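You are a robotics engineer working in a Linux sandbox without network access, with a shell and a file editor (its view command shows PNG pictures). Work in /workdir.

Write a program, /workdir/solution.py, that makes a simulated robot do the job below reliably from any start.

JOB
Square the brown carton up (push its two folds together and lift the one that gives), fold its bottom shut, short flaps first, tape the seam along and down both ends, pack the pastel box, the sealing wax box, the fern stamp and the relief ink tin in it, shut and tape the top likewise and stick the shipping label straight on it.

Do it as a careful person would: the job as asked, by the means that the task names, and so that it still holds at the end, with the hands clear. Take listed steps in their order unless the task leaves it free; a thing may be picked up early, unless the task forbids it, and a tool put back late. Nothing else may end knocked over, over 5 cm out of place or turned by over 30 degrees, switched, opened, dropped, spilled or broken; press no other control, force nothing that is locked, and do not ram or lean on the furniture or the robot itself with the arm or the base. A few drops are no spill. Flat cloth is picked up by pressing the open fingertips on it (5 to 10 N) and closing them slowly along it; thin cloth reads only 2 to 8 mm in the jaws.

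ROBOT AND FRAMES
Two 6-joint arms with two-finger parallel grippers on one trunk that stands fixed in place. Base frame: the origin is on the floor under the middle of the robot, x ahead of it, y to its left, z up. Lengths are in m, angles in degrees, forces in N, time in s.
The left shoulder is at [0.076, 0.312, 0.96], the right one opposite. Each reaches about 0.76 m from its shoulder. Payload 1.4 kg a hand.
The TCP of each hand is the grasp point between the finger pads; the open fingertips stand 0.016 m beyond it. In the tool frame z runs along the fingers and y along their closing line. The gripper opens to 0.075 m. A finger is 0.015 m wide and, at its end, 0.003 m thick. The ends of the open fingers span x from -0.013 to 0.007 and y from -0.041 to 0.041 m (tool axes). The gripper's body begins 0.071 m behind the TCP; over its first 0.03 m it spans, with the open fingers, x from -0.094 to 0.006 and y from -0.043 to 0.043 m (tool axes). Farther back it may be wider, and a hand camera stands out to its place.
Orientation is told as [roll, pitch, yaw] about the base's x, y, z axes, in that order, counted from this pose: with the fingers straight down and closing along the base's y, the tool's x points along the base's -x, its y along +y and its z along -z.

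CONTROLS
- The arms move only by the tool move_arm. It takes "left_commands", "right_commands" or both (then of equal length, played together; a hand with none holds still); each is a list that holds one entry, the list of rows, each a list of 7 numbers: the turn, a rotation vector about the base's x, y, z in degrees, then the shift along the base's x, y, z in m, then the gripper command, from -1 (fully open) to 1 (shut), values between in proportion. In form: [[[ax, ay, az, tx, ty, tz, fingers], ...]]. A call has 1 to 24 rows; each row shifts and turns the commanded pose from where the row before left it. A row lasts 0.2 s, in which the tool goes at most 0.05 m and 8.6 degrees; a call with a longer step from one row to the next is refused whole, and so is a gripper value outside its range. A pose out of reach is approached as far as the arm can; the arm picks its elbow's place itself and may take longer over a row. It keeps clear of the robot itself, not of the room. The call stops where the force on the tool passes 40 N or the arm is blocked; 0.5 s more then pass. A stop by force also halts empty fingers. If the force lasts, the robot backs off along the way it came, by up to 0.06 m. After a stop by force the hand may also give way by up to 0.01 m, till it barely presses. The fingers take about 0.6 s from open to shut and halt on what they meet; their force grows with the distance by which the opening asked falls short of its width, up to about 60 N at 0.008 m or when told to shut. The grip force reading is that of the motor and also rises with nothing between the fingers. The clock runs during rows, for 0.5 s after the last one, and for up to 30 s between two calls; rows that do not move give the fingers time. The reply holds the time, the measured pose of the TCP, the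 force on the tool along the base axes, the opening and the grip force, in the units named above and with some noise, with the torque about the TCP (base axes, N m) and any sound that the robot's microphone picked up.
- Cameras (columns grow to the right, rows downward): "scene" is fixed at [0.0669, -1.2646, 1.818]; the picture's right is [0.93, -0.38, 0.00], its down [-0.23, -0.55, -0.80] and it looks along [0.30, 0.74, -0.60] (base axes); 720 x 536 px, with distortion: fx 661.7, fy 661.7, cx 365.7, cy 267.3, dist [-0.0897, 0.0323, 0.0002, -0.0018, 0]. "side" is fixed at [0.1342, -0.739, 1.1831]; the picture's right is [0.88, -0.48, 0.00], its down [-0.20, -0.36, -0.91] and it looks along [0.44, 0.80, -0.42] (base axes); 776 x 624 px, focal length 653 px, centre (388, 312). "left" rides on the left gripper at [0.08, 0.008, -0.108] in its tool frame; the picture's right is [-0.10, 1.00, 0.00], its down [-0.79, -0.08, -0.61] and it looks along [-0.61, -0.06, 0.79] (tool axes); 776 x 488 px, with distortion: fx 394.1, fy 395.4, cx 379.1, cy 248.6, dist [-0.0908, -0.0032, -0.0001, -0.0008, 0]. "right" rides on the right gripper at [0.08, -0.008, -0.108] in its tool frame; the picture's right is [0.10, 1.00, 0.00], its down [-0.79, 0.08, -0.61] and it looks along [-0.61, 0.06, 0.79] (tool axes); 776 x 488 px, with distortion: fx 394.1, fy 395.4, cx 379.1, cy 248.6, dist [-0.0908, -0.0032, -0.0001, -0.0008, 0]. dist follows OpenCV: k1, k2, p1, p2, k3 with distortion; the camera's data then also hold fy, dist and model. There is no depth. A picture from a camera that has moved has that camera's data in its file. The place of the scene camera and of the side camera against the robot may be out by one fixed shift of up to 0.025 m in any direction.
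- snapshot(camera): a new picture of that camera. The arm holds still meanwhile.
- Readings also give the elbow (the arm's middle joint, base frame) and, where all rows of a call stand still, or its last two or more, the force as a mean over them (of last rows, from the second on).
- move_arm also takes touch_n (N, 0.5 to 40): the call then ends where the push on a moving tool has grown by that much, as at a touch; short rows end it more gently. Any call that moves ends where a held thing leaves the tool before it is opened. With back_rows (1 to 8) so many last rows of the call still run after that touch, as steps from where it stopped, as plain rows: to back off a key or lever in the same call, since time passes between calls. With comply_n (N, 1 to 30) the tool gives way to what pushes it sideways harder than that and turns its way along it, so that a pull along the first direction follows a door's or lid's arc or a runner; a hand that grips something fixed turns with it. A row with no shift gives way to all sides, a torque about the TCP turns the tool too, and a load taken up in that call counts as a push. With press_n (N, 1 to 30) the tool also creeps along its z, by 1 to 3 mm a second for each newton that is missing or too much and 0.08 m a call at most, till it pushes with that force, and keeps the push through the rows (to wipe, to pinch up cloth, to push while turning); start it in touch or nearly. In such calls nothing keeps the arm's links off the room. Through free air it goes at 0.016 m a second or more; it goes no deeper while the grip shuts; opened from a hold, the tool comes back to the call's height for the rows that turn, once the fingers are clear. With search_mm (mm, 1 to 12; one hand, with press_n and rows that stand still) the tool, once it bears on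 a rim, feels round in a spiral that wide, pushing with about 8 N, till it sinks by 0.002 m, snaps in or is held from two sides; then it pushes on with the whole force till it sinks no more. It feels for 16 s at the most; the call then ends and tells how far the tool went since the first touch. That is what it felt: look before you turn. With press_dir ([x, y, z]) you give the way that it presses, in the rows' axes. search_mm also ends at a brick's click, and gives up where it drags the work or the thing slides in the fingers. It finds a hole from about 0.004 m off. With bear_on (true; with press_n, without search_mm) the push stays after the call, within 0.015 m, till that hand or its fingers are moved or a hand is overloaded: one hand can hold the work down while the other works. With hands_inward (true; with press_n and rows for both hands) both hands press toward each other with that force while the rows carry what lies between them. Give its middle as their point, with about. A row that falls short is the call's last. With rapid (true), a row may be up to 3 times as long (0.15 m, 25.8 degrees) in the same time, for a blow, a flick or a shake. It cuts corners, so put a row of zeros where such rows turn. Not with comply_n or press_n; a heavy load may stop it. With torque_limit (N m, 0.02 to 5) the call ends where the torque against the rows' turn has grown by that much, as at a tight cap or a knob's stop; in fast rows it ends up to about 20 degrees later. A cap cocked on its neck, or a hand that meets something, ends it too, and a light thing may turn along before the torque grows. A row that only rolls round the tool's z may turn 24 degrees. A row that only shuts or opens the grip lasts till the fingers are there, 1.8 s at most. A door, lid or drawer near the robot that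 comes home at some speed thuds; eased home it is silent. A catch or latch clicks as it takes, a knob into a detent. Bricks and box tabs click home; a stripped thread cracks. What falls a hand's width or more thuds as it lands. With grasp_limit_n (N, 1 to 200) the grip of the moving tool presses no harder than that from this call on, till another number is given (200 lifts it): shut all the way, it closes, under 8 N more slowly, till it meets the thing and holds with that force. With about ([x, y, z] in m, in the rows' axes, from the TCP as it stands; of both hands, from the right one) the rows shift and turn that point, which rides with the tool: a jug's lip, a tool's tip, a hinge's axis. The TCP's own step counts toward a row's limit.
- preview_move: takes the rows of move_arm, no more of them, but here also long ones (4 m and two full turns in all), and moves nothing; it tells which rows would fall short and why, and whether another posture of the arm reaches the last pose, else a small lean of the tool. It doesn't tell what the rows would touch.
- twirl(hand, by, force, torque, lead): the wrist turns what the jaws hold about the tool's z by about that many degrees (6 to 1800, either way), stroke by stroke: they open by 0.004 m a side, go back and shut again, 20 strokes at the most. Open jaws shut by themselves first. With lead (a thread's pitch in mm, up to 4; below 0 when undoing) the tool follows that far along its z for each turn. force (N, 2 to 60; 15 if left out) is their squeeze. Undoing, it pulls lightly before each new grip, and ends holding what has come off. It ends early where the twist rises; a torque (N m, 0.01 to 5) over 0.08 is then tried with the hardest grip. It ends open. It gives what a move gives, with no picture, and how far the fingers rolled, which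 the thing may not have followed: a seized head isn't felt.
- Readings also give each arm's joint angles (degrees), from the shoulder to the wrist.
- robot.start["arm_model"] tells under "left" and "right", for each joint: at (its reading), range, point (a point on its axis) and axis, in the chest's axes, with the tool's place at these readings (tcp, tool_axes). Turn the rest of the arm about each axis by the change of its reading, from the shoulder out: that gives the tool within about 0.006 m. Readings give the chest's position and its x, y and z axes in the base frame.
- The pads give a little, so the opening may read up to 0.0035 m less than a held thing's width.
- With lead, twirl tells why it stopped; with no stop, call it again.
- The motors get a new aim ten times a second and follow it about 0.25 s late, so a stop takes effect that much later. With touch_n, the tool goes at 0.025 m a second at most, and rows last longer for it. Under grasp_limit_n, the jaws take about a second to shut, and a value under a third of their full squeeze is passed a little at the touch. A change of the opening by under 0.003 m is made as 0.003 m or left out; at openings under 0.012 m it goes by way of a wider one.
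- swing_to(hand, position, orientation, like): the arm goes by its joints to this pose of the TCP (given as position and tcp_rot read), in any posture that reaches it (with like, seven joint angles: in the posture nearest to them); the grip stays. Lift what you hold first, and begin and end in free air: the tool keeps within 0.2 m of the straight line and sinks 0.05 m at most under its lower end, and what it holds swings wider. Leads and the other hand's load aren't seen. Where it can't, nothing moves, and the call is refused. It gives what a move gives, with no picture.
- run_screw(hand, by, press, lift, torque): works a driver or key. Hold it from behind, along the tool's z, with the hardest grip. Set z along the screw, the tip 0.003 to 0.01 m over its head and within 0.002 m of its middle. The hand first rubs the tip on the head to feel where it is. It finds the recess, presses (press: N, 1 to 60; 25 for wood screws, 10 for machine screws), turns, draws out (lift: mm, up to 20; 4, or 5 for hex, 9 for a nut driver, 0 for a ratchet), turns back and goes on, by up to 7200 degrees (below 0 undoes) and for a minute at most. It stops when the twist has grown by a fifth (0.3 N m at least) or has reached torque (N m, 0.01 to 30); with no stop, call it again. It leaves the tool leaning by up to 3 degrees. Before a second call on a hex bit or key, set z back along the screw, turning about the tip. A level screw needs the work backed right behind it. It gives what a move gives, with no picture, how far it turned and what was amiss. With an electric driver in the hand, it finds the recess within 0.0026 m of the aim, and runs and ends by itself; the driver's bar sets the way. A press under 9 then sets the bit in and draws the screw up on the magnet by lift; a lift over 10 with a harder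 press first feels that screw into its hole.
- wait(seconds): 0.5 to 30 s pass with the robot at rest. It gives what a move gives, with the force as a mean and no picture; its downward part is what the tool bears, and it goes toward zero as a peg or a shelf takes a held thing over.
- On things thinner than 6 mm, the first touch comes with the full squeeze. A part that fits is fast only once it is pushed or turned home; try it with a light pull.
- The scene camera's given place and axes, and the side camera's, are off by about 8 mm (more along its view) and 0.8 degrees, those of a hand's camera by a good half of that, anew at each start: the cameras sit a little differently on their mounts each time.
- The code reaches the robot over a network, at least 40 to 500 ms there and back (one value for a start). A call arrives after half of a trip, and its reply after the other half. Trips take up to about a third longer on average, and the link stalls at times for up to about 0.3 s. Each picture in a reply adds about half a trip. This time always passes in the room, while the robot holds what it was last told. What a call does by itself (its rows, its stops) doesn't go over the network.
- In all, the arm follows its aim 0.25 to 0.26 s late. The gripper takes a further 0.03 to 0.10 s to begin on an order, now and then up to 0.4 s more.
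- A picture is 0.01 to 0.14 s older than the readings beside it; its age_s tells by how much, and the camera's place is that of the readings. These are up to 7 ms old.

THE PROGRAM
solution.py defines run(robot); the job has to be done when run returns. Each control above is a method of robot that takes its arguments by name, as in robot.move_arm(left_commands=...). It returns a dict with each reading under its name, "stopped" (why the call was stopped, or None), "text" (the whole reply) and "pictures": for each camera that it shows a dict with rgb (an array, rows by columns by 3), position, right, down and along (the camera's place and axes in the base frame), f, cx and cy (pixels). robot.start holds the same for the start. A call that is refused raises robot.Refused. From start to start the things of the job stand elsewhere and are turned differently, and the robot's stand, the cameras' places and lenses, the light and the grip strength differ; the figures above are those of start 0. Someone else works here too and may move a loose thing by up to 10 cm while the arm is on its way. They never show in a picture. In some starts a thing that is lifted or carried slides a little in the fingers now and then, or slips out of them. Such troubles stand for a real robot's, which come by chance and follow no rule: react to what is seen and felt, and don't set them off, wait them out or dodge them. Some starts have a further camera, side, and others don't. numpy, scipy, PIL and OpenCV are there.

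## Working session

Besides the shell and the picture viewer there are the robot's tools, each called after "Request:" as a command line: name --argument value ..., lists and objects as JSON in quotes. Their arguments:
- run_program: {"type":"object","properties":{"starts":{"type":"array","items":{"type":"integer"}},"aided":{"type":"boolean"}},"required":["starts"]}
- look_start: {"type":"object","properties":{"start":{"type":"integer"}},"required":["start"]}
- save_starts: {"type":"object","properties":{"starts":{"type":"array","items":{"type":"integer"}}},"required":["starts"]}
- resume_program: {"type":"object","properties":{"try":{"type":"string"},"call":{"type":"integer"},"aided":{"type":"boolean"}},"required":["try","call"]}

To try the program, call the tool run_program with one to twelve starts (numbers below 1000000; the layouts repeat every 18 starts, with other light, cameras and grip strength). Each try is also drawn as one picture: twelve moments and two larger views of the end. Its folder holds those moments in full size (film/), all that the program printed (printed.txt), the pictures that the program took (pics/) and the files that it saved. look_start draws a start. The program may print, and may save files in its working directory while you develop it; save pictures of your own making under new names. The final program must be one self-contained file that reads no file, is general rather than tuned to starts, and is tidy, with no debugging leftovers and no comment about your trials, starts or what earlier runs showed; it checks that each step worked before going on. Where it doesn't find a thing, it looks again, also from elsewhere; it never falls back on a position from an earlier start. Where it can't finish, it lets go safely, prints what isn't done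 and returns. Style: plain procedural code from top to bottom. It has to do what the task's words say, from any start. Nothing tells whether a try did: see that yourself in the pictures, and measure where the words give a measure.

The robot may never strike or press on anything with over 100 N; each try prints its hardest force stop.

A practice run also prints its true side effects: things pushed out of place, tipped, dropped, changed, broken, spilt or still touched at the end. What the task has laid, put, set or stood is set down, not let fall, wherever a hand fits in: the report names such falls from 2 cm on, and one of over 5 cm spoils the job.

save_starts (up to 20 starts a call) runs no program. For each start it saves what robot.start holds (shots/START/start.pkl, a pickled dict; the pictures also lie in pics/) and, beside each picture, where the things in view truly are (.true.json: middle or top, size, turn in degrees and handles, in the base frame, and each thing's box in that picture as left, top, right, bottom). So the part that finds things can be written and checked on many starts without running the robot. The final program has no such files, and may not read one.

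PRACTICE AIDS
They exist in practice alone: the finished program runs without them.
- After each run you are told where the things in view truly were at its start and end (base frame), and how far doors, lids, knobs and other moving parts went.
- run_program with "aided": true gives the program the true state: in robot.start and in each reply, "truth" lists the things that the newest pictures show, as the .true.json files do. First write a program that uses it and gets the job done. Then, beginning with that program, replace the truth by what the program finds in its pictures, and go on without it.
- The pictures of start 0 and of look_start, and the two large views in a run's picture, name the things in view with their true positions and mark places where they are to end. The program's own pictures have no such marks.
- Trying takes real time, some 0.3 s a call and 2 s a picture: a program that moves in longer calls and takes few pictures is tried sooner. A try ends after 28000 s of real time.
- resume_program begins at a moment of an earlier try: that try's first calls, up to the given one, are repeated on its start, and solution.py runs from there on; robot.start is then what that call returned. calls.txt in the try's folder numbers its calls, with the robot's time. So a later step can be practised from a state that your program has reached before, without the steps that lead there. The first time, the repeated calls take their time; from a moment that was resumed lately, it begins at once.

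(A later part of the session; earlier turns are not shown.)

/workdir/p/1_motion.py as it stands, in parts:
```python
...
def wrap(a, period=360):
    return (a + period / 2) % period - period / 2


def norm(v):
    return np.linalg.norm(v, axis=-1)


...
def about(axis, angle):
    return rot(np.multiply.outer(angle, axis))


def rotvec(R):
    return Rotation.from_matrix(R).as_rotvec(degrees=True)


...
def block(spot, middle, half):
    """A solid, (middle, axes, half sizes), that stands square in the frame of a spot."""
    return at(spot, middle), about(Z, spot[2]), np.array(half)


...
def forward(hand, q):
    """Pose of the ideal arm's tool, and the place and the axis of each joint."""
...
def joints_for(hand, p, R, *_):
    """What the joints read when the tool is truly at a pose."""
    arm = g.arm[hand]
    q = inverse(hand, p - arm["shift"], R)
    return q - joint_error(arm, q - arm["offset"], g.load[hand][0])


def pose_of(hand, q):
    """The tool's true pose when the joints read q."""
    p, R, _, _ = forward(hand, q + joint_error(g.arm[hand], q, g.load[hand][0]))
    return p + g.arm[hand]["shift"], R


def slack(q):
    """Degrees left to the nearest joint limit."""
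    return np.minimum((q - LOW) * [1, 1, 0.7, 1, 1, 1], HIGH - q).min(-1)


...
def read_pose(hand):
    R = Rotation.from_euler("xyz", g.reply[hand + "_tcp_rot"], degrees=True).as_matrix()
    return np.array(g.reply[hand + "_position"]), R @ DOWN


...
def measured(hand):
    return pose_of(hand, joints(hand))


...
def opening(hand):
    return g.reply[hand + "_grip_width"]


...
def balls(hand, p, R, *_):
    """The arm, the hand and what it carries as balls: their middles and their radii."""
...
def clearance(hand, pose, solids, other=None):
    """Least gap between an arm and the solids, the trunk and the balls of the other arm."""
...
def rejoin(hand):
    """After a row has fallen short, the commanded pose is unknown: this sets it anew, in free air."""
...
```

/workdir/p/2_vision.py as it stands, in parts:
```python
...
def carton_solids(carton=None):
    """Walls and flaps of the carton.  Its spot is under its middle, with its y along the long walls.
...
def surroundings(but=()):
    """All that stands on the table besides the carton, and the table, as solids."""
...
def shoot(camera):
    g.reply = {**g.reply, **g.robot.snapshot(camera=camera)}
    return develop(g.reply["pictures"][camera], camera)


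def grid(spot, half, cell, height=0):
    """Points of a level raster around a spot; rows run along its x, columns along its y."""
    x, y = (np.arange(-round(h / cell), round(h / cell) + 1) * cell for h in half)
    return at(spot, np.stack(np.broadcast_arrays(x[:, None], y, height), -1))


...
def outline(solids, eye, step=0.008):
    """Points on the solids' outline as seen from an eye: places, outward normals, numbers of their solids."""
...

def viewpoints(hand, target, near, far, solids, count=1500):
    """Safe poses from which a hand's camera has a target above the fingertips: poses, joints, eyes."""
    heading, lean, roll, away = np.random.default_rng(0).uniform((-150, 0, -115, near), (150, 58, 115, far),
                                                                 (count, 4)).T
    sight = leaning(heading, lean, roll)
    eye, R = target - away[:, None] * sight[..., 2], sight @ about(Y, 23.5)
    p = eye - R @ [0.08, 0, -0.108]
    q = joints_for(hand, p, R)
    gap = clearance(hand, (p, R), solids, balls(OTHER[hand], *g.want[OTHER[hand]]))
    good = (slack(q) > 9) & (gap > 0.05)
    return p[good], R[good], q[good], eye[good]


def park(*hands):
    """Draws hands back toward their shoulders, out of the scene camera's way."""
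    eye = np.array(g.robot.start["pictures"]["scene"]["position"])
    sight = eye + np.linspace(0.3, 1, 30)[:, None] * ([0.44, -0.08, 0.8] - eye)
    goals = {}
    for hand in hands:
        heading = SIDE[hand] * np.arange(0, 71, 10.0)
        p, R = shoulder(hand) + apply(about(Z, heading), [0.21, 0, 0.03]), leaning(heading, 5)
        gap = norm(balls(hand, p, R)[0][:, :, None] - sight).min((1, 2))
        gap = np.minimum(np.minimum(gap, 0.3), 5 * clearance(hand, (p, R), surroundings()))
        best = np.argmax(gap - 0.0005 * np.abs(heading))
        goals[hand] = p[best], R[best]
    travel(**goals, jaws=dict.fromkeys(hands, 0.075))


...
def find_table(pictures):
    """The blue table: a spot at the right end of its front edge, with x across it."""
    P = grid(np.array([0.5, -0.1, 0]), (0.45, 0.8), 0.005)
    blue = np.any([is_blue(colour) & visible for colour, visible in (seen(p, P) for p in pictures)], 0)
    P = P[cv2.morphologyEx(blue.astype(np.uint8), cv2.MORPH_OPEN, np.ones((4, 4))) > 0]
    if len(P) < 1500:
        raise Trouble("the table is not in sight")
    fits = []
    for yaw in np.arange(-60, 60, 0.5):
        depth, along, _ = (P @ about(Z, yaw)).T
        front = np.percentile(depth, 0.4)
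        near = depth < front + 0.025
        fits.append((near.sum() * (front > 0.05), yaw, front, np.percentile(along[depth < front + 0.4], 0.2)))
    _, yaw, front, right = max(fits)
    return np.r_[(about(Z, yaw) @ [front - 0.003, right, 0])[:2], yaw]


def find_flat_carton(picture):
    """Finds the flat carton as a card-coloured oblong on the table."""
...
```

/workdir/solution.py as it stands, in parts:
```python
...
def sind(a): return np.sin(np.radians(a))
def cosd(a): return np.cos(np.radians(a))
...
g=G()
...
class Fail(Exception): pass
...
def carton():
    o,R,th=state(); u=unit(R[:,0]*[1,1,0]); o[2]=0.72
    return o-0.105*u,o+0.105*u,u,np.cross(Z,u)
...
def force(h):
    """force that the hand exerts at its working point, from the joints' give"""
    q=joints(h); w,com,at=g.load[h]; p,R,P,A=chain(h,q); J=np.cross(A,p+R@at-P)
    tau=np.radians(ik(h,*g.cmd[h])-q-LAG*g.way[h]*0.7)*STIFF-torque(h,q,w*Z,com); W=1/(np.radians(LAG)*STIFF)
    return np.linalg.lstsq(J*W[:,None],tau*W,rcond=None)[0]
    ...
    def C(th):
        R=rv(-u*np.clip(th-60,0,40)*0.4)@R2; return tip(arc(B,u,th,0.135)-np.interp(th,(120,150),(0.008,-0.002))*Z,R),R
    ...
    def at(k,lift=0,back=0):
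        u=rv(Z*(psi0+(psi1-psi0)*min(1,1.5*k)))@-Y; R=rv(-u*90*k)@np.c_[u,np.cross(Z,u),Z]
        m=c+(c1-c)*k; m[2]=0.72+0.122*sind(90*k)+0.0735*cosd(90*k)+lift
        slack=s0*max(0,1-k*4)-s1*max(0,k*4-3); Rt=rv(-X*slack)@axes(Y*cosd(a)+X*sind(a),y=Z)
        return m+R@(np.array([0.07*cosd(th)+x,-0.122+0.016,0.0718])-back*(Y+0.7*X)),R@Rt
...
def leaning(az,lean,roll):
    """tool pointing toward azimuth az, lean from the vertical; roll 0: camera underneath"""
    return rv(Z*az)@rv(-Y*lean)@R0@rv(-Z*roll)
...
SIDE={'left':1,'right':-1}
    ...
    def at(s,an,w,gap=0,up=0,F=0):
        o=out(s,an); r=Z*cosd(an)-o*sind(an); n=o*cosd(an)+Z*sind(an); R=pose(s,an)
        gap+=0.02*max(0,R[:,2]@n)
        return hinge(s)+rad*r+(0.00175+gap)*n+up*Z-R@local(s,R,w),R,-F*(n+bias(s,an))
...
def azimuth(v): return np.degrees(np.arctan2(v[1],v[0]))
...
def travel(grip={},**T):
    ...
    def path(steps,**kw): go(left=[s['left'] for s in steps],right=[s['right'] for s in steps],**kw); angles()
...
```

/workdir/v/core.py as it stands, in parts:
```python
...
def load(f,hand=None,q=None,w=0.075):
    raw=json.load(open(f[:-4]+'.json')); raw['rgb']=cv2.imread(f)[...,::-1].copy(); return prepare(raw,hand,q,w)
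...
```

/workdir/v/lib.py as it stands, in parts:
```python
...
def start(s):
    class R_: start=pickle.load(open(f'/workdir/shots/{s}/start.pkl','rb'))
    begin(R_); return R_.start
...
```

```bash
cd /workdir/p; python3 - <<'E'
s=open('2_vision.py').read()
s=s.replace("P = grid(np.array([0.5, -0.1, 0]), (0.45, 0.8), 0.005)","P = grid(np.array([0.4, -0.1, 0]), (0.55, 0.8), 0.005)")
a=s.index('def viewpoints'); b=s.index('def park')
s=s[:a]+'''def viewpoints(hand, points, near, far):
    """Safe poses from which a hand's camera looks at points: poses, joints and the share of points in sight."""
    heading, lean, roll, away = np.random.default_rng(0).uniform((-150, 0, -115, near), (150, 58, 115, far),
                                                                 (3000, 4)).T
    sight = leaning(heading, lean, roll)
    eye, R = points.mean(0) - away[:, None] * sight[..., 2], sight @ about(Y, 23.5)
    p = eye - R @ [0.08, 0, -0.108]
    q = joints_for(hand, p, R)
    good = np.flatnonzero(slack(q) > 9)
    other = balls(OTHER[hand], *g.want[OTHER[hand]])
    good = good[clearance(hand, (p[good], R[good]), surroundings() + carton_solids(), other) > 0.05]
    up, aside, depth = np.moveaxis((points - eye[good, None]) @ R[good] @ about(Y, -37.5), -1, 0)
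    up, aside = up / depth, np.abs(aside / depth)
    shown = (up < 0.6) & ((up > 0.1) & (aside < 0.9) | (up > -0.35) & (aside < 0.19))
    return p[good], R[good], q[good], shown.mean(1)


'''+s[b:]
s+='''
def flat_carton(spot):
    return {"spot": spot, "up": None, "square": 2, "flaps": {"bottom": (0, 0), "top": (0, 0)}}


def look_round(hand, count=8):
    """Pictures of the flat carton from postures as unlike each other as can be."""
    points = outline(carton_solids(), at(g.carton["spot"], Z), 0.03)[0]
    p, R, q, share = viewpoints(hand, points, 0.33, 0.56)
    good = np.flatnonzero(share > min(0.6, np.sort(share)[-4 * count]))
    chosen = [share.argmax()]
    while len(chosen) < count:
        apart = norm((q[good, None] - q[chosen]) * [1, 1, 1, 1, 1.2, 0.5]).min(1)
        chosen.append(good[(apart * share[good]).argmax()])
    pictures = []
    while chosen:
        i = chosen.pop(np.abs(q[chosen] - g.q[hand]).max(1).argmin())
        travel(**{hand: (p[i], R[i])})
        pictures.append(shoot(hand))
    park(hand)
    return pictures

'''
open('2_vision.py','w').write(s)
E
cat > 9_dev.py <<'E'

# ================================================================ development harness
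import pickle, os, copy, glob, time, traceback
np.set_printoptions(precision=3, suppress=True, linewidth=200)
D = SimpleNamespace(f=None, seen={}, step=0, skip=0, shots=0, quiet=False, first={})
def log(*a): print(*a, file=D.f, flush=True)
def ints(v): return ','.join(str(int(round(x))) for x in v)
def state(): return copy.deepcopy({k: v for k, v in g.__dict__.items() if k not in ('robot', 'reply')})
def T(name): return D.seen.get(name)
def note(r):
    for t in r.get('truth', []) or []: D.seen[t['name']] = t; D.first.setdefault(t['name'], t)
    extra = [l[:170] for l in r['text'].split('\n') if l and not l.startswith(('t:', 'left_', 'right_', 'chest', 'left joints allow', 'right joints allow', 'stops so far', 'picture', 'truth'))]
    if extra and r['t'] > 0: log('   TEXT', extra)
class Proxy:
    def __init__(o, r): o.r = r; o.start = r.start; o.Refused = r.Refused
    def __getattr__(o, name):
        def call(**k):
            r = getattr(o.r, name)(**k); note(r)
            if name == 'snapshot':
                raw = dict(r['pictures'][k['camera']]); raw['rgb'] = cv2.imencode('.png', raw['rgb'])[1]
                pickle.dump((k['camera'], raw, {a: b for a, b in {**g.reply, **r}.items() if a not in ('pictures', 'text')}, state(), dict(D.seen)), open(f'shot{D.shots:03d}.pkl', 'wb')); log('   shot', D.shots, k['camera']); D.shots += 1
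            if name == 'swing_to': log('   SWING', k['hand'])
            return r
        return call
def brief(h):
    p, R = measured(h); c, C, F = g.want[h]; w = opening(h)
    return f"{h[0].upper()} {ints(p*1000)} e{ints((p-c)*1000)}/{norm(rotvec(R@C.T)):.0f} F{ints(force(h))} m{slack(g.q[h]):.0f}" + (f' w{w*1000:.1f}' if 0 < w < 0.07 else '')
def true_carton():
    tr = [t for t in g.reply.get('truth', []) or [] if t['name'].startswith('brown carton') and 'centre' in t]
    w = [t['now'] if 'back' not in t['name'] else 180 - t['now'] for t in tr if t['name'].endswith('wall')]
    if len(tr) < 3: return None
    th = D.th = np.mean(w) if w else getattr(D, 'th', 90); e = np.array([cosd(th), 0, sind(th)]); m = np.array([-sind(th), 0, cosd(th)]); L = []; M = []; fl = {}
    W = {'front': (0*X, -Z), 'right': (0.105*X+0.07*e, -m), 'back': (0.14*e, Z), 'left': (-0.105*X+0.07*e, m)}
    for t in tr:
        k = t['name'].split()[2:] or ['front', 'wall']; c, o = W[k[0]]; c = c + 0.00175*o
        if k[1] == 'wall':
            L.append(c); M.append(t['centre'])
            if 'axis' in t: L.append(c-0.1*Y); M.append(np.array(t['centre'])+0.1*np.array(t['axis']))
        else:
            s = Y if k[1] == 'top' else -Y; p = c+s*(0.0507 if k[0] in ('front', 'back') else 0.0467); fl[k[0][0]+k[1][0]] = t['now']
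            L += [p, p+0.0356*(s*cosd(t['now'])-o*sind(t['now']))]; M += [t['pivot'], t['centre']]
    L = np.array(L); M = np.array(M); R = Rotation.align_vectors(M-M.mean(0), L-L.mean(0))[0].as_matrix()
    return M.mean(0)-R@L.mean(0)+R@(0.07*e), R, th, fl
def truth_line():
    t = true_carton()
    if t is None: return ''
    c, R, th, fl = t; up = max(abs(R[2, 1]), abs(R[2, 2]))
    return f" | c{ints(c*1000)} psi{wrap(azimuth(R[:,0])+90):.0f} th{th:.0f} " + (f'tilt{np.degrees(np.arccos(min(1,up))):.0f} ' if up < 0.9985 else '') + ' '.join(f'{k}{a:.0f}' for k, a in sorted(fl.items()) if min(abs(a), abs(a-90)) > 2.5)
_go = go
def go(left=None, right=None, **k):
    try: _go(left, right, **k)
    finally:
        hands = [h for h, t in (('left', left), ('right', right)) if t is not None or h in (k.get('jaws') or {})]
        line = truth_line(); log(f"t{g.reply['t']:.1f}", *map(brief, hands), line if line != getattr(D, 'line', '') else ''); D.line = line
_route = route
def route(*a):
    r = _route(*a)
    if r[0] > 0.004: log(f'   lack {a[0]} {r[0]*1000:.0f}')
    return r
_begin = begin
def begin(robot):
    D.f = open('log.txt', 'w'); D.no = int(os.getcwd().split('start')[-1].split('_')[0]); D.t0 = time.time(); note(robot.start); _begin(Proxy(robot))
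    if robot.start['t'] > 0:
        for f in sorted(glob.glob(f'/workdir/runs/*_start{D.no}/mark*.pkl'), reverse=True):
            t, pos, step, st, seen, first = pickle.load(open(f, 'rb'))
            if abs(t-robot.start['t']) < 0.35 and all(np.abs(np.array(pos[h])-robot.start[h+'_position']).max() < 0.002 for h in SIDE):
                g.__dict__.update(st); D.skip = step; D.seen = {**seen, **D.seen}; D.first = first; log('resumed', f); break
        else: log('NO MATCH'); raise SystemExit
def steps(*names):
    for name in names:
        def wrapped(*a, _f=globals()[name], _n=name, **k):
            if D.quiet: return _f(*a, **k)
            D.step += 1
            if D.step < D.skip: return
            if D.step > getattr(D, 'last', 999): raise SystemExit
            pickle.dump((g.reply['t'], {h: g.reply[h+'_position'] for h in SIDE}, D.step, state(), D.seen, D.first), open(f'mark{D.step:02d}.pkl', 'wb'))
            log(f"== {D.step} {_n} {' '.join(x for x in a if isinstance(x, str))} t={g.reply['t']:.1f} real={time.time()-D.t0:.0f}"); D.quiet = True
            try: return _f(*a, **k)
            except Exception: log('FAIL', traceback.format_exc(limit=-4)); raise
            finally: D.quiet = False
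        globals()[name] = wrapped
E
cat > /workdir/dev/mk <<'E'
#!/bin/bash
# dev/mk [extra file]: dev build; dev/mk final: final build
cd /workdir
if [ "$1" = final ]; then cat p/[1-8]_*.py > solution.py; else cat p/[1-8]_*.py p/9_dev.py ${1:+x/$1.py} > solution.py; fi
python3 -m py_compile solution.py
E
chmod +x /workdir/dev/mk; mkdir -p /workdir/x; cat > /workdir/x/c1.py <<'E'
def run(robot):
    begin(robot); park('left','right'); pic=shoot('scene'); g.table=find_table([pic]); g.carton=flat_carton(find_flat_carton(pic)); log(g.table,g.carton)
    g.board=np.r_[at(g.table,(0.39,0.4,0))[:2],g.table[2]]; g.keep=1
    global surroundings; s0=surroundings; surroundings=lambda but=():s0()+[block(np.zeros(3),(0.5,0,0.04),(1,1,0.04))]
    for h in SIDE: look_round(h)
    shoot('scene'); log('real',time.time()-D.t0)
    if D.no==18: g.command['left']=(g.command['left'][0]+[0.01,0.01,0.01],g.command['left'][1]); rejoin('left'); log(read_pose('left')[0],g.command['left'][0]); go(left=g.want['left'])
E
cd /workdir; dev/mk c1; cat > v/mock.py <<'E'
import sys,os,pickle,numpy as np,importlib.util
sys.path.insert(0,'/workdir/dev'); from truth import truth
for s in map(int,sys.argv[1:]):
    d=f'/tmp/mock_start{s}'; os.makedirs(d,exist_ok=True); os.chdir(d)
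    spec=importlib.util.spec_from_file_location('sol','/workdir/solution.py'); S=importlib.util.module_from_spec(spec); spec.loader.exec_module(S)
    class Robot:
        class Refused(Exception): pass
        def __init__(o): o.start=pickle.load(open(f'/workdir/shots/{s}/start.pkl','rb')); o.r=dict(o.start); o.r['text']=''
        def move_arm(o,**k):
            for h in ('left','right'):
                if h+'_commands' in k:
                    p,R=S.pose_of(h,S.g.q[h]); p,R=S.forward(h,S.g.q[h])[:2]; o.r[h+'_position']=p; o.r[h+'_tcp_rot']=S.Rotation.from_matrix(R@S.DOWN).as_euler('xyz',degrees=True); o.r['t']+=0.2*len(k[h+'_commands'][0])+0.7
            return dict(o.r)
        def snapshot(o,camera): return dict(o.r)
        def wait(o,seconds): return dict(o.r)
    S.run(Robot()); print(s,''.join(l for l in open('log.txt') if any(k in l for k in ('lack','FAIL','real'))),S.g.reply['t'])
E
python3 v/mock.py 0 9 13; grep "^t" /tmp/mock_start13/log.txt | awk 'NR%2==0' | cut -c1-70 | head -24; df -h /workdir | tail -1
```

```text
0 real 9.565493822097778
 86.00000000000001
9 real 9.709976434707642
 83.20000000000002
13 real 9.637235164642334
 84.4
t3.4 L 195,461,990 e0,0,0/0 F0,0,0 m14 
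t6.4 R 270,-300,990 e0,0,0/0 F0,0,0 m14 
t10.6 L 343,97,920 e0,0,0/0 F0,-1,0 m22 
t15.2 L 287,102,968 e0,0,0/0 F0,0,-1 m42 
t17.8 L 213,-16,1007 e0,0,0/0 F0,0,0 m29 
t23.2 L 231,75,993 e0,0,0/0 F0,0,0 m25 
t26.2 L 255,-117,1064 e0,0,0/0 F0,0,0 m11 
t31.8 L 410,32,994 e0,0,0/0 F0,0,-1 m17 
t36.0 L 323,-78,1094 e0,0,0/0 F0,0,0 m11 
t38.6 L 267,24,1017 e0,0,0/0 F0,0,0 m17 
t49.9 L 195,461,990 e0,0,0/0 F0,0,0 m14 
t52.5 R 160,-250,978 e0,0,0/0 F0,0,-1 m16 
t56.9 R 202,-221,964 e0,0,0/0 F1,0,0 m22 
t59.5 R 256,-300,906 e0,0,0/0 F0,-1,0 m28 
t62.5 R 358,-250,1018 e0,0,0/0 F0,0,0 m14 
t65.9 R 235,-110,962 e0,0,0/0 F0,0,0 m14 
t73.4 R 198,-323,1009 e0,0,0/0 F1,0,-1 m9 
t76.2 R 334,-205,1046 e0,0,0/0 F0,0,0 m16 
t80.4 R 269,-410,985 e0,0,0/0 F0,0,0 m12 
t84.4 R 270,-300,990 e0,0,0/0 F0,0,0 m14 
/dev/vda        252G  2.3G   79G   3% /
```

Request:
run_program --starts '[18,20,22,23,25,26,27,28,30,31,33,35]' --aided true

```text
start 18: the program crashed; ended at 9 s after 5 calls; force stops 0; side effects: none; picture: runs/065_start18/film.png
truly, at the start (base frame, m): pastel box middle [0.405, 0.252, 0.731], turned -26.0 degrees; brown carton inside top [0.498, -0.047, 0.793], turned -111.0 degrees; sealing wax box middle [0.414, 0.148, 0.73], turned -4.0 degrees; fern stamp middle [0.572, 0.23, 0.732], turned -149.0 degrees; relief ink tin middle [0.535, 0.124, 0.737], turned 62.0 degrees; shipping label middle [0.703, 0.186, 0.795], turned -78.0 degrees; brown carton back bottom flap middle [0.409, -0.163, 0.731], turned to 0.0 degrees (shut 90.0, open 0.0); brown carton front bottom flap middle [0.459, -0.032, 0.722], turned to 0.0 degrees (shut 90.0, open 0.0); brown carton right bottom flap middle [0.4, -0.197, 0.724], turned to -0.0 degrees (shut 90.0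, open 0.0); brown carton left bottom flap middle [0.476, -0.001, 0.728], turned to 0.0 degrees (shut 90.0, open 0.0); brown carton back wall middle [0.49, -0.194, 0.731], turned to 178.0 degrees (shut 90.0, open 0.0); brown carton right wall middle [0.477, -0.227, 0.724], turned to 2.0 degrees (shut 90.0, open 0.0); brown carton left wall middle [0.553, -0.03, 0.728], turned to 2.0 degrees (shut 90.0, open 0.0); brown carton back top flap middle [0.57, -0.225, 0.731], turned to 0.0 degrees (shut 90.0, open 0.0); brown carton front top flap middle [0.62, -0.094, 0.722], turned to 0.0 degrees (shut 90.0, open 0.0); brown carton right top flap middle [0.554, -0.256, 0.724], turned to -0.0 degrees (shut 90.0, open 0.0)
truly, at the end (base frame, m): pastel box middle [0.405, 0.252, 0.731], turned -26.0 degrees; brown carton inside top [0.498, -0.047, 0.793], turned -111.0 degrees; sealing wax box middle [0.414, 0.148, 0.73], turned -4.0 degrees; fern stamp middle [0.572, 0.23, 0.732], turned -149.0 degrees; relief ink tin middle [0.535, 0.124, 0.737], turned 62.0 degrees; shipping label middle [0.703, 0.186, 0.795], turned -78.0 degrees; brown carton left bottom flap middle [0.476, -0.001, 0.728], turned to 0.0 degrees (shut 90.0, open 0.0)
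truly, parts that move: brown carton back bottom flap turns from 90 (shut) to 0 (open) degrees: 0 at the start, 0 to 0 on the way, 0 at the end; brown carton front bottom flap turns from 90 (shut) to 0 (open) degrees: 0 at the start, 0 to 0 on the way, 0 at the end; brown carton right bottom flap turns from 90 (shut) to 0 (open) degrees: -0 at the start, -0 to -0 on the way, -0 at the end; brown carton left bottom flap turns from 90 (shut) to 0 (open) degrees: 0 at the start, 0 to 0 on the way, 0 at the end; brown carton back wall turns from 90 (shut) to 0 (open) degrees: 178 at the start, 178 to 178 on the way, 178 at the end; brown carton right wall turns from 90 (shut) to 0 (open) degrees: 2 at the start, 2 to 2 on the way, 2 at the end; brown carton left wall turns from 90 (shut) to 0 (open) degrees: 2 at the start, 2 to 2 on the way, 2 at the end; brown carton back top flap turns from 90 (shut) to 0 (open) degrees: 0 at the start, 0 to 0 on the way, 0 at the end
Traceback (most recent call last):
  File "solution.py", line 784, in run
    begin(robot); park('left','right'); pic=shoot('scene'); g.table=find_table([pic]); g.carton=flat_carton(find_flat_carton(pic)); log(g.table,g.carton)
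                                            ~~~~~^^^^^^^^^
  File "solution.py", line 527, in shoot
    g.reply = {**g.reply, **g.robot.snapshot(camera=camera)}
                            ~~~~~~~~~~~~~~~~^^^^^^^^^^^^^^^
  File "solution.py", line 719, in call
    r = getattr(o.r, name)(**k); note(r)
                                 ~~~~^^^
  File "solution.py", line 714, in note
    if extra and r['t'] > 0: log('   TEXT', extra)
                 ~^^^^^
KeyError: 't'

start 20: the program crashed; ended at 9 s after 5 calls; force stops 0; side effects: none; picture: runs/065_start20/film.png
truly, at the start (base frame, m): brown carton middle [0.47, -0.221, 0.722], turned -73.0 degrees; pastel box middle [0.46, 0.016, 0.731], turned -102.0 degrees; brown carton inside top [0.428, -0.234, 0.793], turned -73.0 degrees; sealing wax box middle [0.575, -0.017, 0.73], turned 123.0 degrees; fern stamp middle [0.59, 0.076, 0.732], turned 62.0 degrees; relief ink tin middle [0.707, -0.158, 0.737], turned 98.0 degrees; shipping label middle [0.672, 0.034, 0.795], turned -95.0 degrees; brown carton left bottom flap middle [0.381, -0.212, 0.728], turned to 0.0 degrees (shut 90.0, open 0.0); brown carton front bottom flap middle [0.388, -0.246, 0.722], turned to 0.0 degrees (shut 90.0, open 0.0); brown carton back bottom flap middle [0.43, -0.38, 0.731], turned to 0.0 degrees (shut 90.0, open 0.0); brown carton left wall middle [0.46, -0.187, 0.728], turned to 2.0 degrees (shut 90.0, open 0.0); brown carton right bottom flap middle [0.444, -0.412, 0.724], turned to -0.0 degrees (shut 90.0, open 0.0); brown carton back wall middle [0.512, -0.354, 0.731], turned to 178.0 degrees (shut 90.0, open 0.0); brown carton right wall middle [0.523, -0.388, 0.724], turned to 2.0 degrees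 (shut 90.0, open 0.0); brown carton left top flap middle [0.539, -0.162, 0.728], turned to 0.0 degrees (shut 90.0, open 0.0); brown carton front top flap middle [0.553, -0.195, 0.722], turned to 0.0 degrees (shut 90.0, open 0.0)
truly, at the end (base frame, m): brown carton middle [0.47, -0.221, 0.722], turned -73.0 degrees; pastel box middle [0.46, 0.016, 0.731], turned -102.0 degrees; brown carton inside top [0.428, -0.234, 0.793], turned -73.0 degrees; sealing wax box middle [0.575, -0.017, 0.73], turned 123.0 degrees; fern stamp middle [0.59, 0.076, 0.732], turned 62.0 degrees; relief ink tin middle [0.707, -0.158, 0.737], turned 98.0 degrees; shipping label middle [0.672, 0.034, 0.795], turned -95.0 degrees; brown carton back bottom flap middle [0.43, -0.38, 0.731], turned to 0.0 degrees (shut 90.0, open 0.0); brown carton right bottom flap middle [0.444, -0.412, 0.724], turned to -0.0 degrees (shut 90.0, open 0.0)
truly, parts that move: brown carton left bottom flap turns from 90 (shut) to 0 (open) degrees: 0 at the start, 0 to 0 on the way, 0 at the end; brown carton front bottom flap turns from 90 (shut) to 0 (open) degrees: 0 at the start, 0 to 0 on the way, 0 at the end; brown carton back bottom flap turns from 90 (shut) to 0 (open) degrees: 0 at the start, 0 to 0 on the way, 0 at the end; brown carton left wall turns from 90 (shut) to 0 (open) degrees: 2 at the start, 2 to 2 on the way, 2 at the end; brown carton right bottom flap turns from 90 (shut) to 0 (open) degrees: -0 at the start, -0 to -0 on the way, -0 at the end; brown carton back wall turns from 90 (shut) to 0 (open) degrees: 178 at the start, 178 to 178 on the way, 178 at the end; brown carton right wall turns from 90 (shut) to 0 (open) degrees: 2 at the start, 2 to 2 on the way, 2 at the end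; brown carton left top flap turns from 90 (shut) to 0 (open) degrees: 0 at the start, 0 to 0 on the way, 0 at the end
Traceback (most recent call last):
  File "solution.py", line 784, in run
    begin(robot); park('left','right'); pic=shoot('scene'); g.table=find_table([pic]); g.carton=flat_carton(find_flat_carton(pic)); log(g.table,g.carton)
                                            ~~~~~^^^^^^^^^
  File "solution.py", line 527, in shoot
    g.reply = {**g.reply, **g.robot.snapshot(camera=camera)}
                            ~~~~~~~~~~~~~~~~^^^^^^^^^^^^^^^
  File "solution.py", line 719, in call
    r = getattr(o.r, name)(**k); note(r)
                                 ~~~~^^^
  File "solution.py", line 714, in note
    if extra and r['t'] > 0: log('   TEXT', extra)
                 ~^^^^^
KeyError: 't'

start 22: the program crashed; ended at 6 s after 5 calls; force stops 0; side effects: none; picture: runs/065_start22/film.png
truly, at the start (base frame, m): brown carton middle [0.368, -0.153, 0.722], turned -93.0 degrees; pastel box middle [0.257, 0.189, 0.731], turned -87.0 degrees; brown carton inside top [0.324, -0.15, 0.793], turned -93.0 degrees; sealing wax box middle [0.43, 0.189, 0.73], turned 39.0 degrees; fern stamp middle [0.311, 0.091, 0.732], turned 36.0 degrees; relief ink tin middle [0.406, 0.066, 0.737], turned 120.0 degrees; shipping label middle [0.543, 0.07, 0.795], turned -75.0 degrees; brown carton left bottom flap middle [0.288, -0.113, 0.728], turned to 0.0 degrees (shut 90.0, open 0.0); brown carton front bottom flap middle [0.282, -0.148, 0.722], turned to 0.0 degrees (shut 90.0, open 0.0); brown carton left wall middle [0.37, -0.118, 0.728], turned to 2.0 degrees (shut 90.0, open 0.0); brown carton back bottom flap middle [0.274, -0.287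, 0.731], turned to 0.0 degrees (shut 90.0, open 0.0); brown carton back wall middle [0.36, -0.293, 0.731], turned to 178.0 degrees (shut 90.0, open 0.0); brown carton right bottom flap middle [0.275, -0.323, 0.724], turned to -0.0 degrees (shut 90.0, open 0.0); brown carton left top flap middle [0.453, -0.123, 0.728], turned to 0.0 degrees (shut 90.0, open 0.0); brown carton front top flap middle [0.454, -0.158, 0.722], turned to 0.0 degrees (shut 90.0, open 0.0); brown carton right wall middle [0.358, -0.328, 0.724], turned to 2.0 degrees (shut 90.0, open 0.0)
truly, at the end (base frame, m): brown carton middle [0.368, -0.153, 0.722], turned -93.0 degrees; pastel box middle [0.257, 0.189, 0.731], turned -87.0 degrees; brown carton inside top [0.324, -0.15, 0.793], turned -93.0 degrees; sealing wax box middle [0.43, 0.189, 0.73], turned 39.0 degrees; fern stamp middle [0.311, 0.091, 0.732], turned 36.0 degrees; relief ink tin middle [0.406, 0.066, 0.737], turned 120.0 degrees; shipping label middle [0.543, 0.07, 0.795], turned -75.0 degrees; brown carton back bottom flap middle [0.274, -0.287, 0.731], turned to 0.0 degrees (shut 90.0, open 0.0); brown carton right bottom flap middle [0.275, -0.323, 0.724], turned to -0.0 degrees (shut 90.0, open 0.0); brown carton back wall middle [0.36, -0.293, 0.731], turned to 178.0 degrees (shut 90.0, open 0.0); brown carton right wall middle [0.358, -0.328, 0.724], turned to 2.0 degrees (shut 90.0, open 0.0); brown carton front bottom flap middle [0.282, -0.148, 0.722], turned to 0.0 degrees (shut 90.0, open 0.0); brown carton back top flap middle [0.446, -0.298, 0.731], turned to 0.0 degrees (shut 90.0, open 0.0); brown carton right top flap middle [0.44, -0.333, 0.724], turned to -0.0 degrees (shut 90.0, open 0.0); brown carton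 left bottom flap middle [0.288, -0.113, 0.728], turned to 0.0 degrees (shut 90.0, open 0.0); brown carton left wall middle [0.37, -0.118, 0.728], turned to 2.0 degrees (shut 90.0, open 0.0)
truly, parts that move: brown carton left bottom flap turns from 90 (shut) to 0 (open) degrees: 0 at the start, 0 to 0 on the way, 0 at the end; brown carton front bottom flap turns from 90 (shut) to 0 (open) degrees: 0 at the start, 0 to 0 on the way, 0 at the end; brown carton left wall turns from 90 (shut) to 0 (open) degrees: 2 at the start, 2 to 2 on the way, 2 at the end; brown carton back bottom flap turns from 90 (shut) to 0 (open) degrees: 0 at the start, 0 to 0 on the way, 0 at the end; brown carton back wall turns from 90 (shut) to 0 (open) degrees: 178 at the start, 178 to 178 on the way, 178 at the end; brown carton right bottom flap turns from 90 (shut) to 0 (open) degrees: -0 at the start, -0 to -0 on the way, -0 at the end; brown carton left top flap turns from 90 (shut) to 0 (open) degrees: 0 at the start, 0 to 0 on the way, 0 at the end; brown carton front top flap turns from 90 (shut) to 0 (open) degrees: 0 at the start, 0 to 0 on the way, 0 at the end
Traceback (most recent call last):
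  File "solution.py", line 784, in run
    begin(robot); park('left','right'); pic=shoot('scene'); g.table=find_table([pic]); g.carton=flat_carton(find_flat_carton(pic)); log(g.table,g.carton)
                                            ~~~~~^^^^^^^^^
  File "solution.py", line 527, in shoot
    g.reply = {**g.reply, **g.robot.snapshot(camera=camera)}
                            ~~~~~~~~~~~~~~~~^^^^^^^^^^^^^^^
  File "solution.py", line 719, in call
    r = getattr(o.r, name)(**k); note(r)
                                 ~~~~^^^
  File "solution.py", line 714, in note
    if extra and r['t'] > 0: log('   TEXT', extra)
                 ~^^^^^
KeyError: 't'

start 23: the program crashed; ended at 8 s after 5 calls; force stops 0; side effects: none; picture: runs/065_start23/film.png
truly, at the start (base frame, m): brown carton middle [0.385, -0.046, 0.722], turned -63.0 degrees; pastel box middle [0.332, 0.282, 0.731], turned 164.0 degrees; brown carton inside top [0.346, -0.067, 0.793], turned -63.0 degrees; sealing wax box middle [0.414, 0.158, 0.73], turned -97.0 degrees; fern stamp middle [0.436, 0.252, 0.732], turned 176.0 degrees; relief ink tin middle [0.506, 0.142, 0.737], turned -107.0 degrees; shipping label middle [0.585, 0.188, 0.795], turned -85.0 degrees; brown carton left bottom flap middle [0.296, -0.053, 0.728], turned to 0.0 degrees (shut 90.0, open 0.0); brown carton front bottom flap middle [0.308, -0.086, 0.722], turned to 0.0 degrees (shut 90.0, open 0.0); brown carton left wall middle [0.369, -0.015, 0.728], turned to 2.0 degrees (shut 90.0, open 0.0); brown carton back bottom flap middle [0.373, -0.21, 0.731], turned to 0.0 degrees (shut 90.0, open 0.0); brown carton back wall middle [0.449, -0.171, 0.731], turned to 178.0 degrees (shut 90.0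, open 0.0); brown carton right bottom flap middle [0.392, -0.24, 0.724], turned to -0.0 degrees (shut 90.0, open 0.0); brown carton left top flap middle [0.442, 0.023, 0.728], turned to 0.0 degrees (shut 90.0, open 0.0); brown carton front top flap middle [0.462, -0.007, 0.722], turned to 0.0 degrees (shut 90.0, open 0.0); brown carton right wall middle [0.465, -0.202, 0.724], turned to 2.0 degrees (shut 90.0, open 0.0)
truly, at the end (base frame, m): brown carton middle [0.385, -0.046, 0.722], turned -63.0 degrees; pastel box middle [0.332, 0.282, 0.731], turned 164.0 degrees; brown carton inside top [0.346, -0.067, 0.793], turned -63.0 degrees; sealing wax box middle [0.414, 0.158, 0.73], turned -97.0 degrees; fern stamp middle [0.436, 0.252, 0.732], turned 176.0 degrees; relief ink tin middle [0.506, 0.142, 0.737], turned -107.0 degrees; shipping label middle [0.585, 0.188, 0.795], turned -85.0 degrees; brown carton back bottom flap middle [0.373, -0.21, 0.731], turned to 0.0 degrees (shut 90.0, open 0.0); brown carton right bottom flap middle [0.392, -0.24, 0.724], turned to -0.0 degrees (shut 90.0, open 0.0); brown carton back wall middle [0.449, -0.171, 0.731], turned to 178.0 degrees (shut 90.0, open 0.0); brown carton right wall middle [0.465, -0.202, 0.724], turned to 2.0 degrees (shut 90.0, open 0.0); brown carton front bottom flap middle [0.308, -0.086, 0.722], turned to 0.0 degrees (shut 90.0, open 0.0); brown carton left bottom flap middle [0.296, -0.053, 0.728], turned to 0.0 degrees (shut 90.0, open 0.0); red tape gun middle [0.524, -0.44, 0.749], turned 8.0 degrees; brown carton left wall middle [0.369, -0.015, 0.728], turned to 2.0 degrees (shut 90.0, open 0.0); brown carton right top flap middle [0.539, -0.164, 0.724], turned to -0.0 degrees (shut 90.0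, open 0.0)
truly, parts that move: brown carton left bottom flap turns from 90 (shut) to 0 (open) degrees: 0 at the start, 0 to 0 on the way, 0 at the end; brown carton front bottom flap turns from 90 (shut) to 0 (open) degrees: 0 at the start, 0 to 0 on the way, 0 at the end; brown carton left wall turns from 90 (shut) to 0 (open) degrees: 2 at the start, 2 to 2 on the way, 2 at the end; brown carton back bottom flap turns from 90 (shut) to 0 (open) degrees: 0 at the start, 0 to 0 on the way, 0 at the end; brown carton back wall turns from 90 (shut) to 0 (open) degrees: 178 at the start, 178 to 178 on the way, 178 at the end; brown carton right bottom flap turns from 90 (shut) to 0 (open) degrees: -0 at the start, -0 to -0 on the way, -0 at the end; brown carton left top flap turns from 90 (shut) to 0 (open) degrees: 0 at the start, 0 to 0 on the way, 0 at the end; brown carton front top flap turns from 90 (shut) to 0 (open) degrees: 0 at the start, 0 to 0 on the way, 0 at the end
Traceback (most recent call last):
  File "solution.py", line 784, in run
    begin(robot); park('left','right'); pic=shoot('scene'); g.table=find_table([pic]); g.carton=flat_carton(find_flat_carton(pic)); log(g.table,g.carton)
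                                            ~~~~~^^^^^^^^^
  File "solution.py", line 527, in shoot
    g.reply = {**g.reply, **g.robot.snapshot(camera=camera)}
                            ~~~~~~~~~~~~~~~~^^^^^^^^^^^^^^^
  File "solution.py", line 719, in call
    r = getattr(o.r, name)(**k); note(r)
                                 ~~~~^^^
  File "solution.py", line 714, in note
    if extra and r['t'] > 0: log('   TEXT', extra)
                 ~^^^^^
KeyError: 't'

start 25: the program crashed; ended at 9 s after 5 calls; force stops 0; side effects: none; picture: runs/065_start25/film.png
truly, at the start (base frame, m): brown carton middle [0.517, -0.143, 0.722], turned -123.0 degrees; pastel box middle [0.418, 0.09, 0.731], turned -46.0 degrees; brown carton inside top [0.48, -0.118, 0.793], turned -123.0 degrees; sealing wax box middle [0.546, 0.081, 0.73], turned 8.0 degrees; fern stamp middle [0.49, 0.197, 0.732], turned -137.0 degrees; relief ink tin middle [0.366, 0.192, 0.737], turned -38.0 degrees; shipping label middle [0.637, 0.083, 0.795], turned -78.0 degrees; brown carton back bottom flap middle [0.368, -0.212, 0.731], turned to 0.0 degrees (shut 90.0, open 0.0); brown carton right bottom flap middle [0.352, -0.244, 0.724], turned to -0.0 degrees (shut 90.0, open 0.0); brown carton front bottom flap middle [0.445, -0.095, 0.722], turned to 0.0 degrees (shut 90.0, open 0.0); brown carton left bottom flap middle [0.468, -0.068, 0.728], turned to 0.0 degrees (shut 90.0, open 0.0); brown carton back wall middle [0.44, -0.26, 0.731], turned to 178.0 degrees (shut 90.0, open 0.0); brown carton right wall middle [0.421, -0.289, 0.724], turned to 2.0 degrees (shut 90.0, open 0.0); brown carton left wall middle [0.537, -0.114, 0.728], turned to 2.0 degrees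 (shut 90.0, open 0.0); brown carton back top flap middle [0.512, -0.307, 0.731], turned to 0.0 degrees (shut 90.0, open 0.0); brown carton right top flap middle [0.49, -0.335, 0.724], turned to -0.0 degrees (shut 90.0, open 0.0)
truly, at the end (base frame, m): brown carton middle [0.517, -0.143, 0.722], turned -123.0 degrees; pastel box middle [0.418, 0.09, 0.731], turned -46.0 degrees; brown carton inside top [0.48, -0.118, 0.793], turned -123.0 degrees; sealing wax box middle [0.546, 0.081, 0.73], turned 8.0 degrees; fern stamp middle [0.49, 0.197, 0.732], turned -137.0 degrees; relief ink tin middle [0.366, 0.192, 0.737], turned -38.0 degrees; shipping label middle [0.637, 0.083, 0.795], turned -78.0 degrees; brown carton right bottom flap middle [0.352, -0.244, 0.724], turned to -0.0 degrees (shut 90.0, open 0.0); brown carton right wall middle [0.421, -0.289, 0.724], turned to 2.0 degrees (shut 90.0, open 0.0); brown carton back bottom flap middle [0.368, -0.212, 0.731], turned to 0.0 degrees (shut 90.0, open 0.0)
truly, parts that move: brown carton back bottom flap turns from 90 (shut) to 0 (open) degrees: 0 at the start, 0 to 0 on the way, 0 at the end; brown carton right bottom flap turns from 90 (shut) to 0 (open) degrees: -0 at the start, -0 to -0 on the way, -0 at the end; brown carton front bottom flap turns from 90 (shut) to 0 (open) degrees: 0 at the start, 0 to 0 on the way, 0 at the end; brown carton left bottom flap turns from 90 (shut) to 0 (open) degrees: 0 at the start, 0 to 0 on the way, 0 at the end; brown carton back wall turns from 90 (shut) to 0 (open) degrees: 178 at the start, 178 to 178 on the way, 178 at the end; brown carton right wall turns from 90 (shut) to 0 (open) degrees: 2 at the start, 2 to 2 on the way, 2 at the end; brown carton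 left wall turns from 90 (shut) to 0 (open) degrees: 2 at the start, 2 to 2 on the way, 2 at the end; brown carton back top flap turns from 90 (shut) to 0 (open) degrees: 0 at the start, 0 to 0 on the way, 0 at the end
Traceback (most recent call last):
  File "solution.py", line 784, in run
    begin(robot); park('left','right'); pic=shoot('scene'); g.table=find_table([pic]); g.carton=flat_carton(find_flat_carton(pic)); log(g.table,g.carton)
                                            ~~~~~^^^^^^^^^
  File "solution.py", line 527, in shoot
    g.reply = {**g.reply, **g.robot.snapshot(camera=camera)}
                            ~~~~~~~~~~~~~~~~^^^^^^^^^^^^^^^
  File "solution.py", line 719, in call
    r = getattr(o.r, name)(**k); note(r)
                                 ~~~~^^^
  File "solution.py", line 714, in note
    if extra and r['t'] > 0: log('   TEXT', extra)
                 ~^^^^^
KeyError: 't'

start 26: the program crashed; ended at 8 s after 5 calls; force stops 0; side effects: none; picture: runs/065_start26/film.png
truly, at the start (base frame, m): brown carton middle [0.467, -0.087, 0.722], turned -63.0 degrees; pastel box middle [0.403, 0.26, 0.731], turned 157.0 degrees; brown carton inside top [0.427, -0.108, 0.793], turned -63.0 degrees; sealing wax box middle [0.498, 0.176, 0.73], turned -103.0 degrees; fern stamp middle [0.547, 0.285, 0.732], turned -41.0 degrees; relief ink tin middle [0.343, 0.122, 0.737], turned 9.0 degrees; shipping label middle [0.618, 0.148, 0.795], turned -92.0 degrees; brown carton left bottom flap middle [0.378, -0.093, 0.728], turned to 0.0 degrees (shut 90.0, open 0.0); brown carton front bottom flap middle [0.39, -0.127, 0.722], turned to 0.0 degrees (shut 90.0, open 0.0); brown carton left wall middle [0.451, -0.056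, 0.728], turned to 2.0 degrees (shut 90.0, open 0.0); brown carton back bottom flap middle [0.454, -0.251, 0.731], turned to 0.0 degrees (shut 90.0, open 0.0); brown carton back wall middle [0.531, -0.212, 0.731], turned to 178.0 degrees (shut 90.0, open 0.0); brown carton right bottom flap middle [0.473, -0.281, 0.724], turned to -0.0 degrees (shut 90.0, open 0.0); brown carton left top flap middle [0.525, -0.019, 0.728], turned to 0.0 degrees (shut 90.0, open 0.0); brown carton front top flap middle [0.544, -0.048, 0.722], turned to 0.0 degrees (shut 90.0, open 0.0); brown carton right wall middle [0.547, -0.243, 0.724], turned to 2.0 degrees (shut 90.0, open 0.0)
truly, at the end (base frame, m): brown carton middle [0.467, -0.087, 0.722], turned -63.0 degrees; pastel box middle [0.403, 0.26, 0.731], turned 157.0 degrees; brown carton inside top [0.427, -0.108, 0.793], turned -63.0 degrees; sealing wax box middle [0.498, 0.176, 0.73], turned -103.0 degrees; fern stamp middle [0.547, 0.285, 0.732], turned -41.0 degrees; relief ink tin middle [0.343, 0.122, 0.737], turned 9.0 degrees; shipping label middle [0.618, 0.148, 0.795], turned -92.0 degrees
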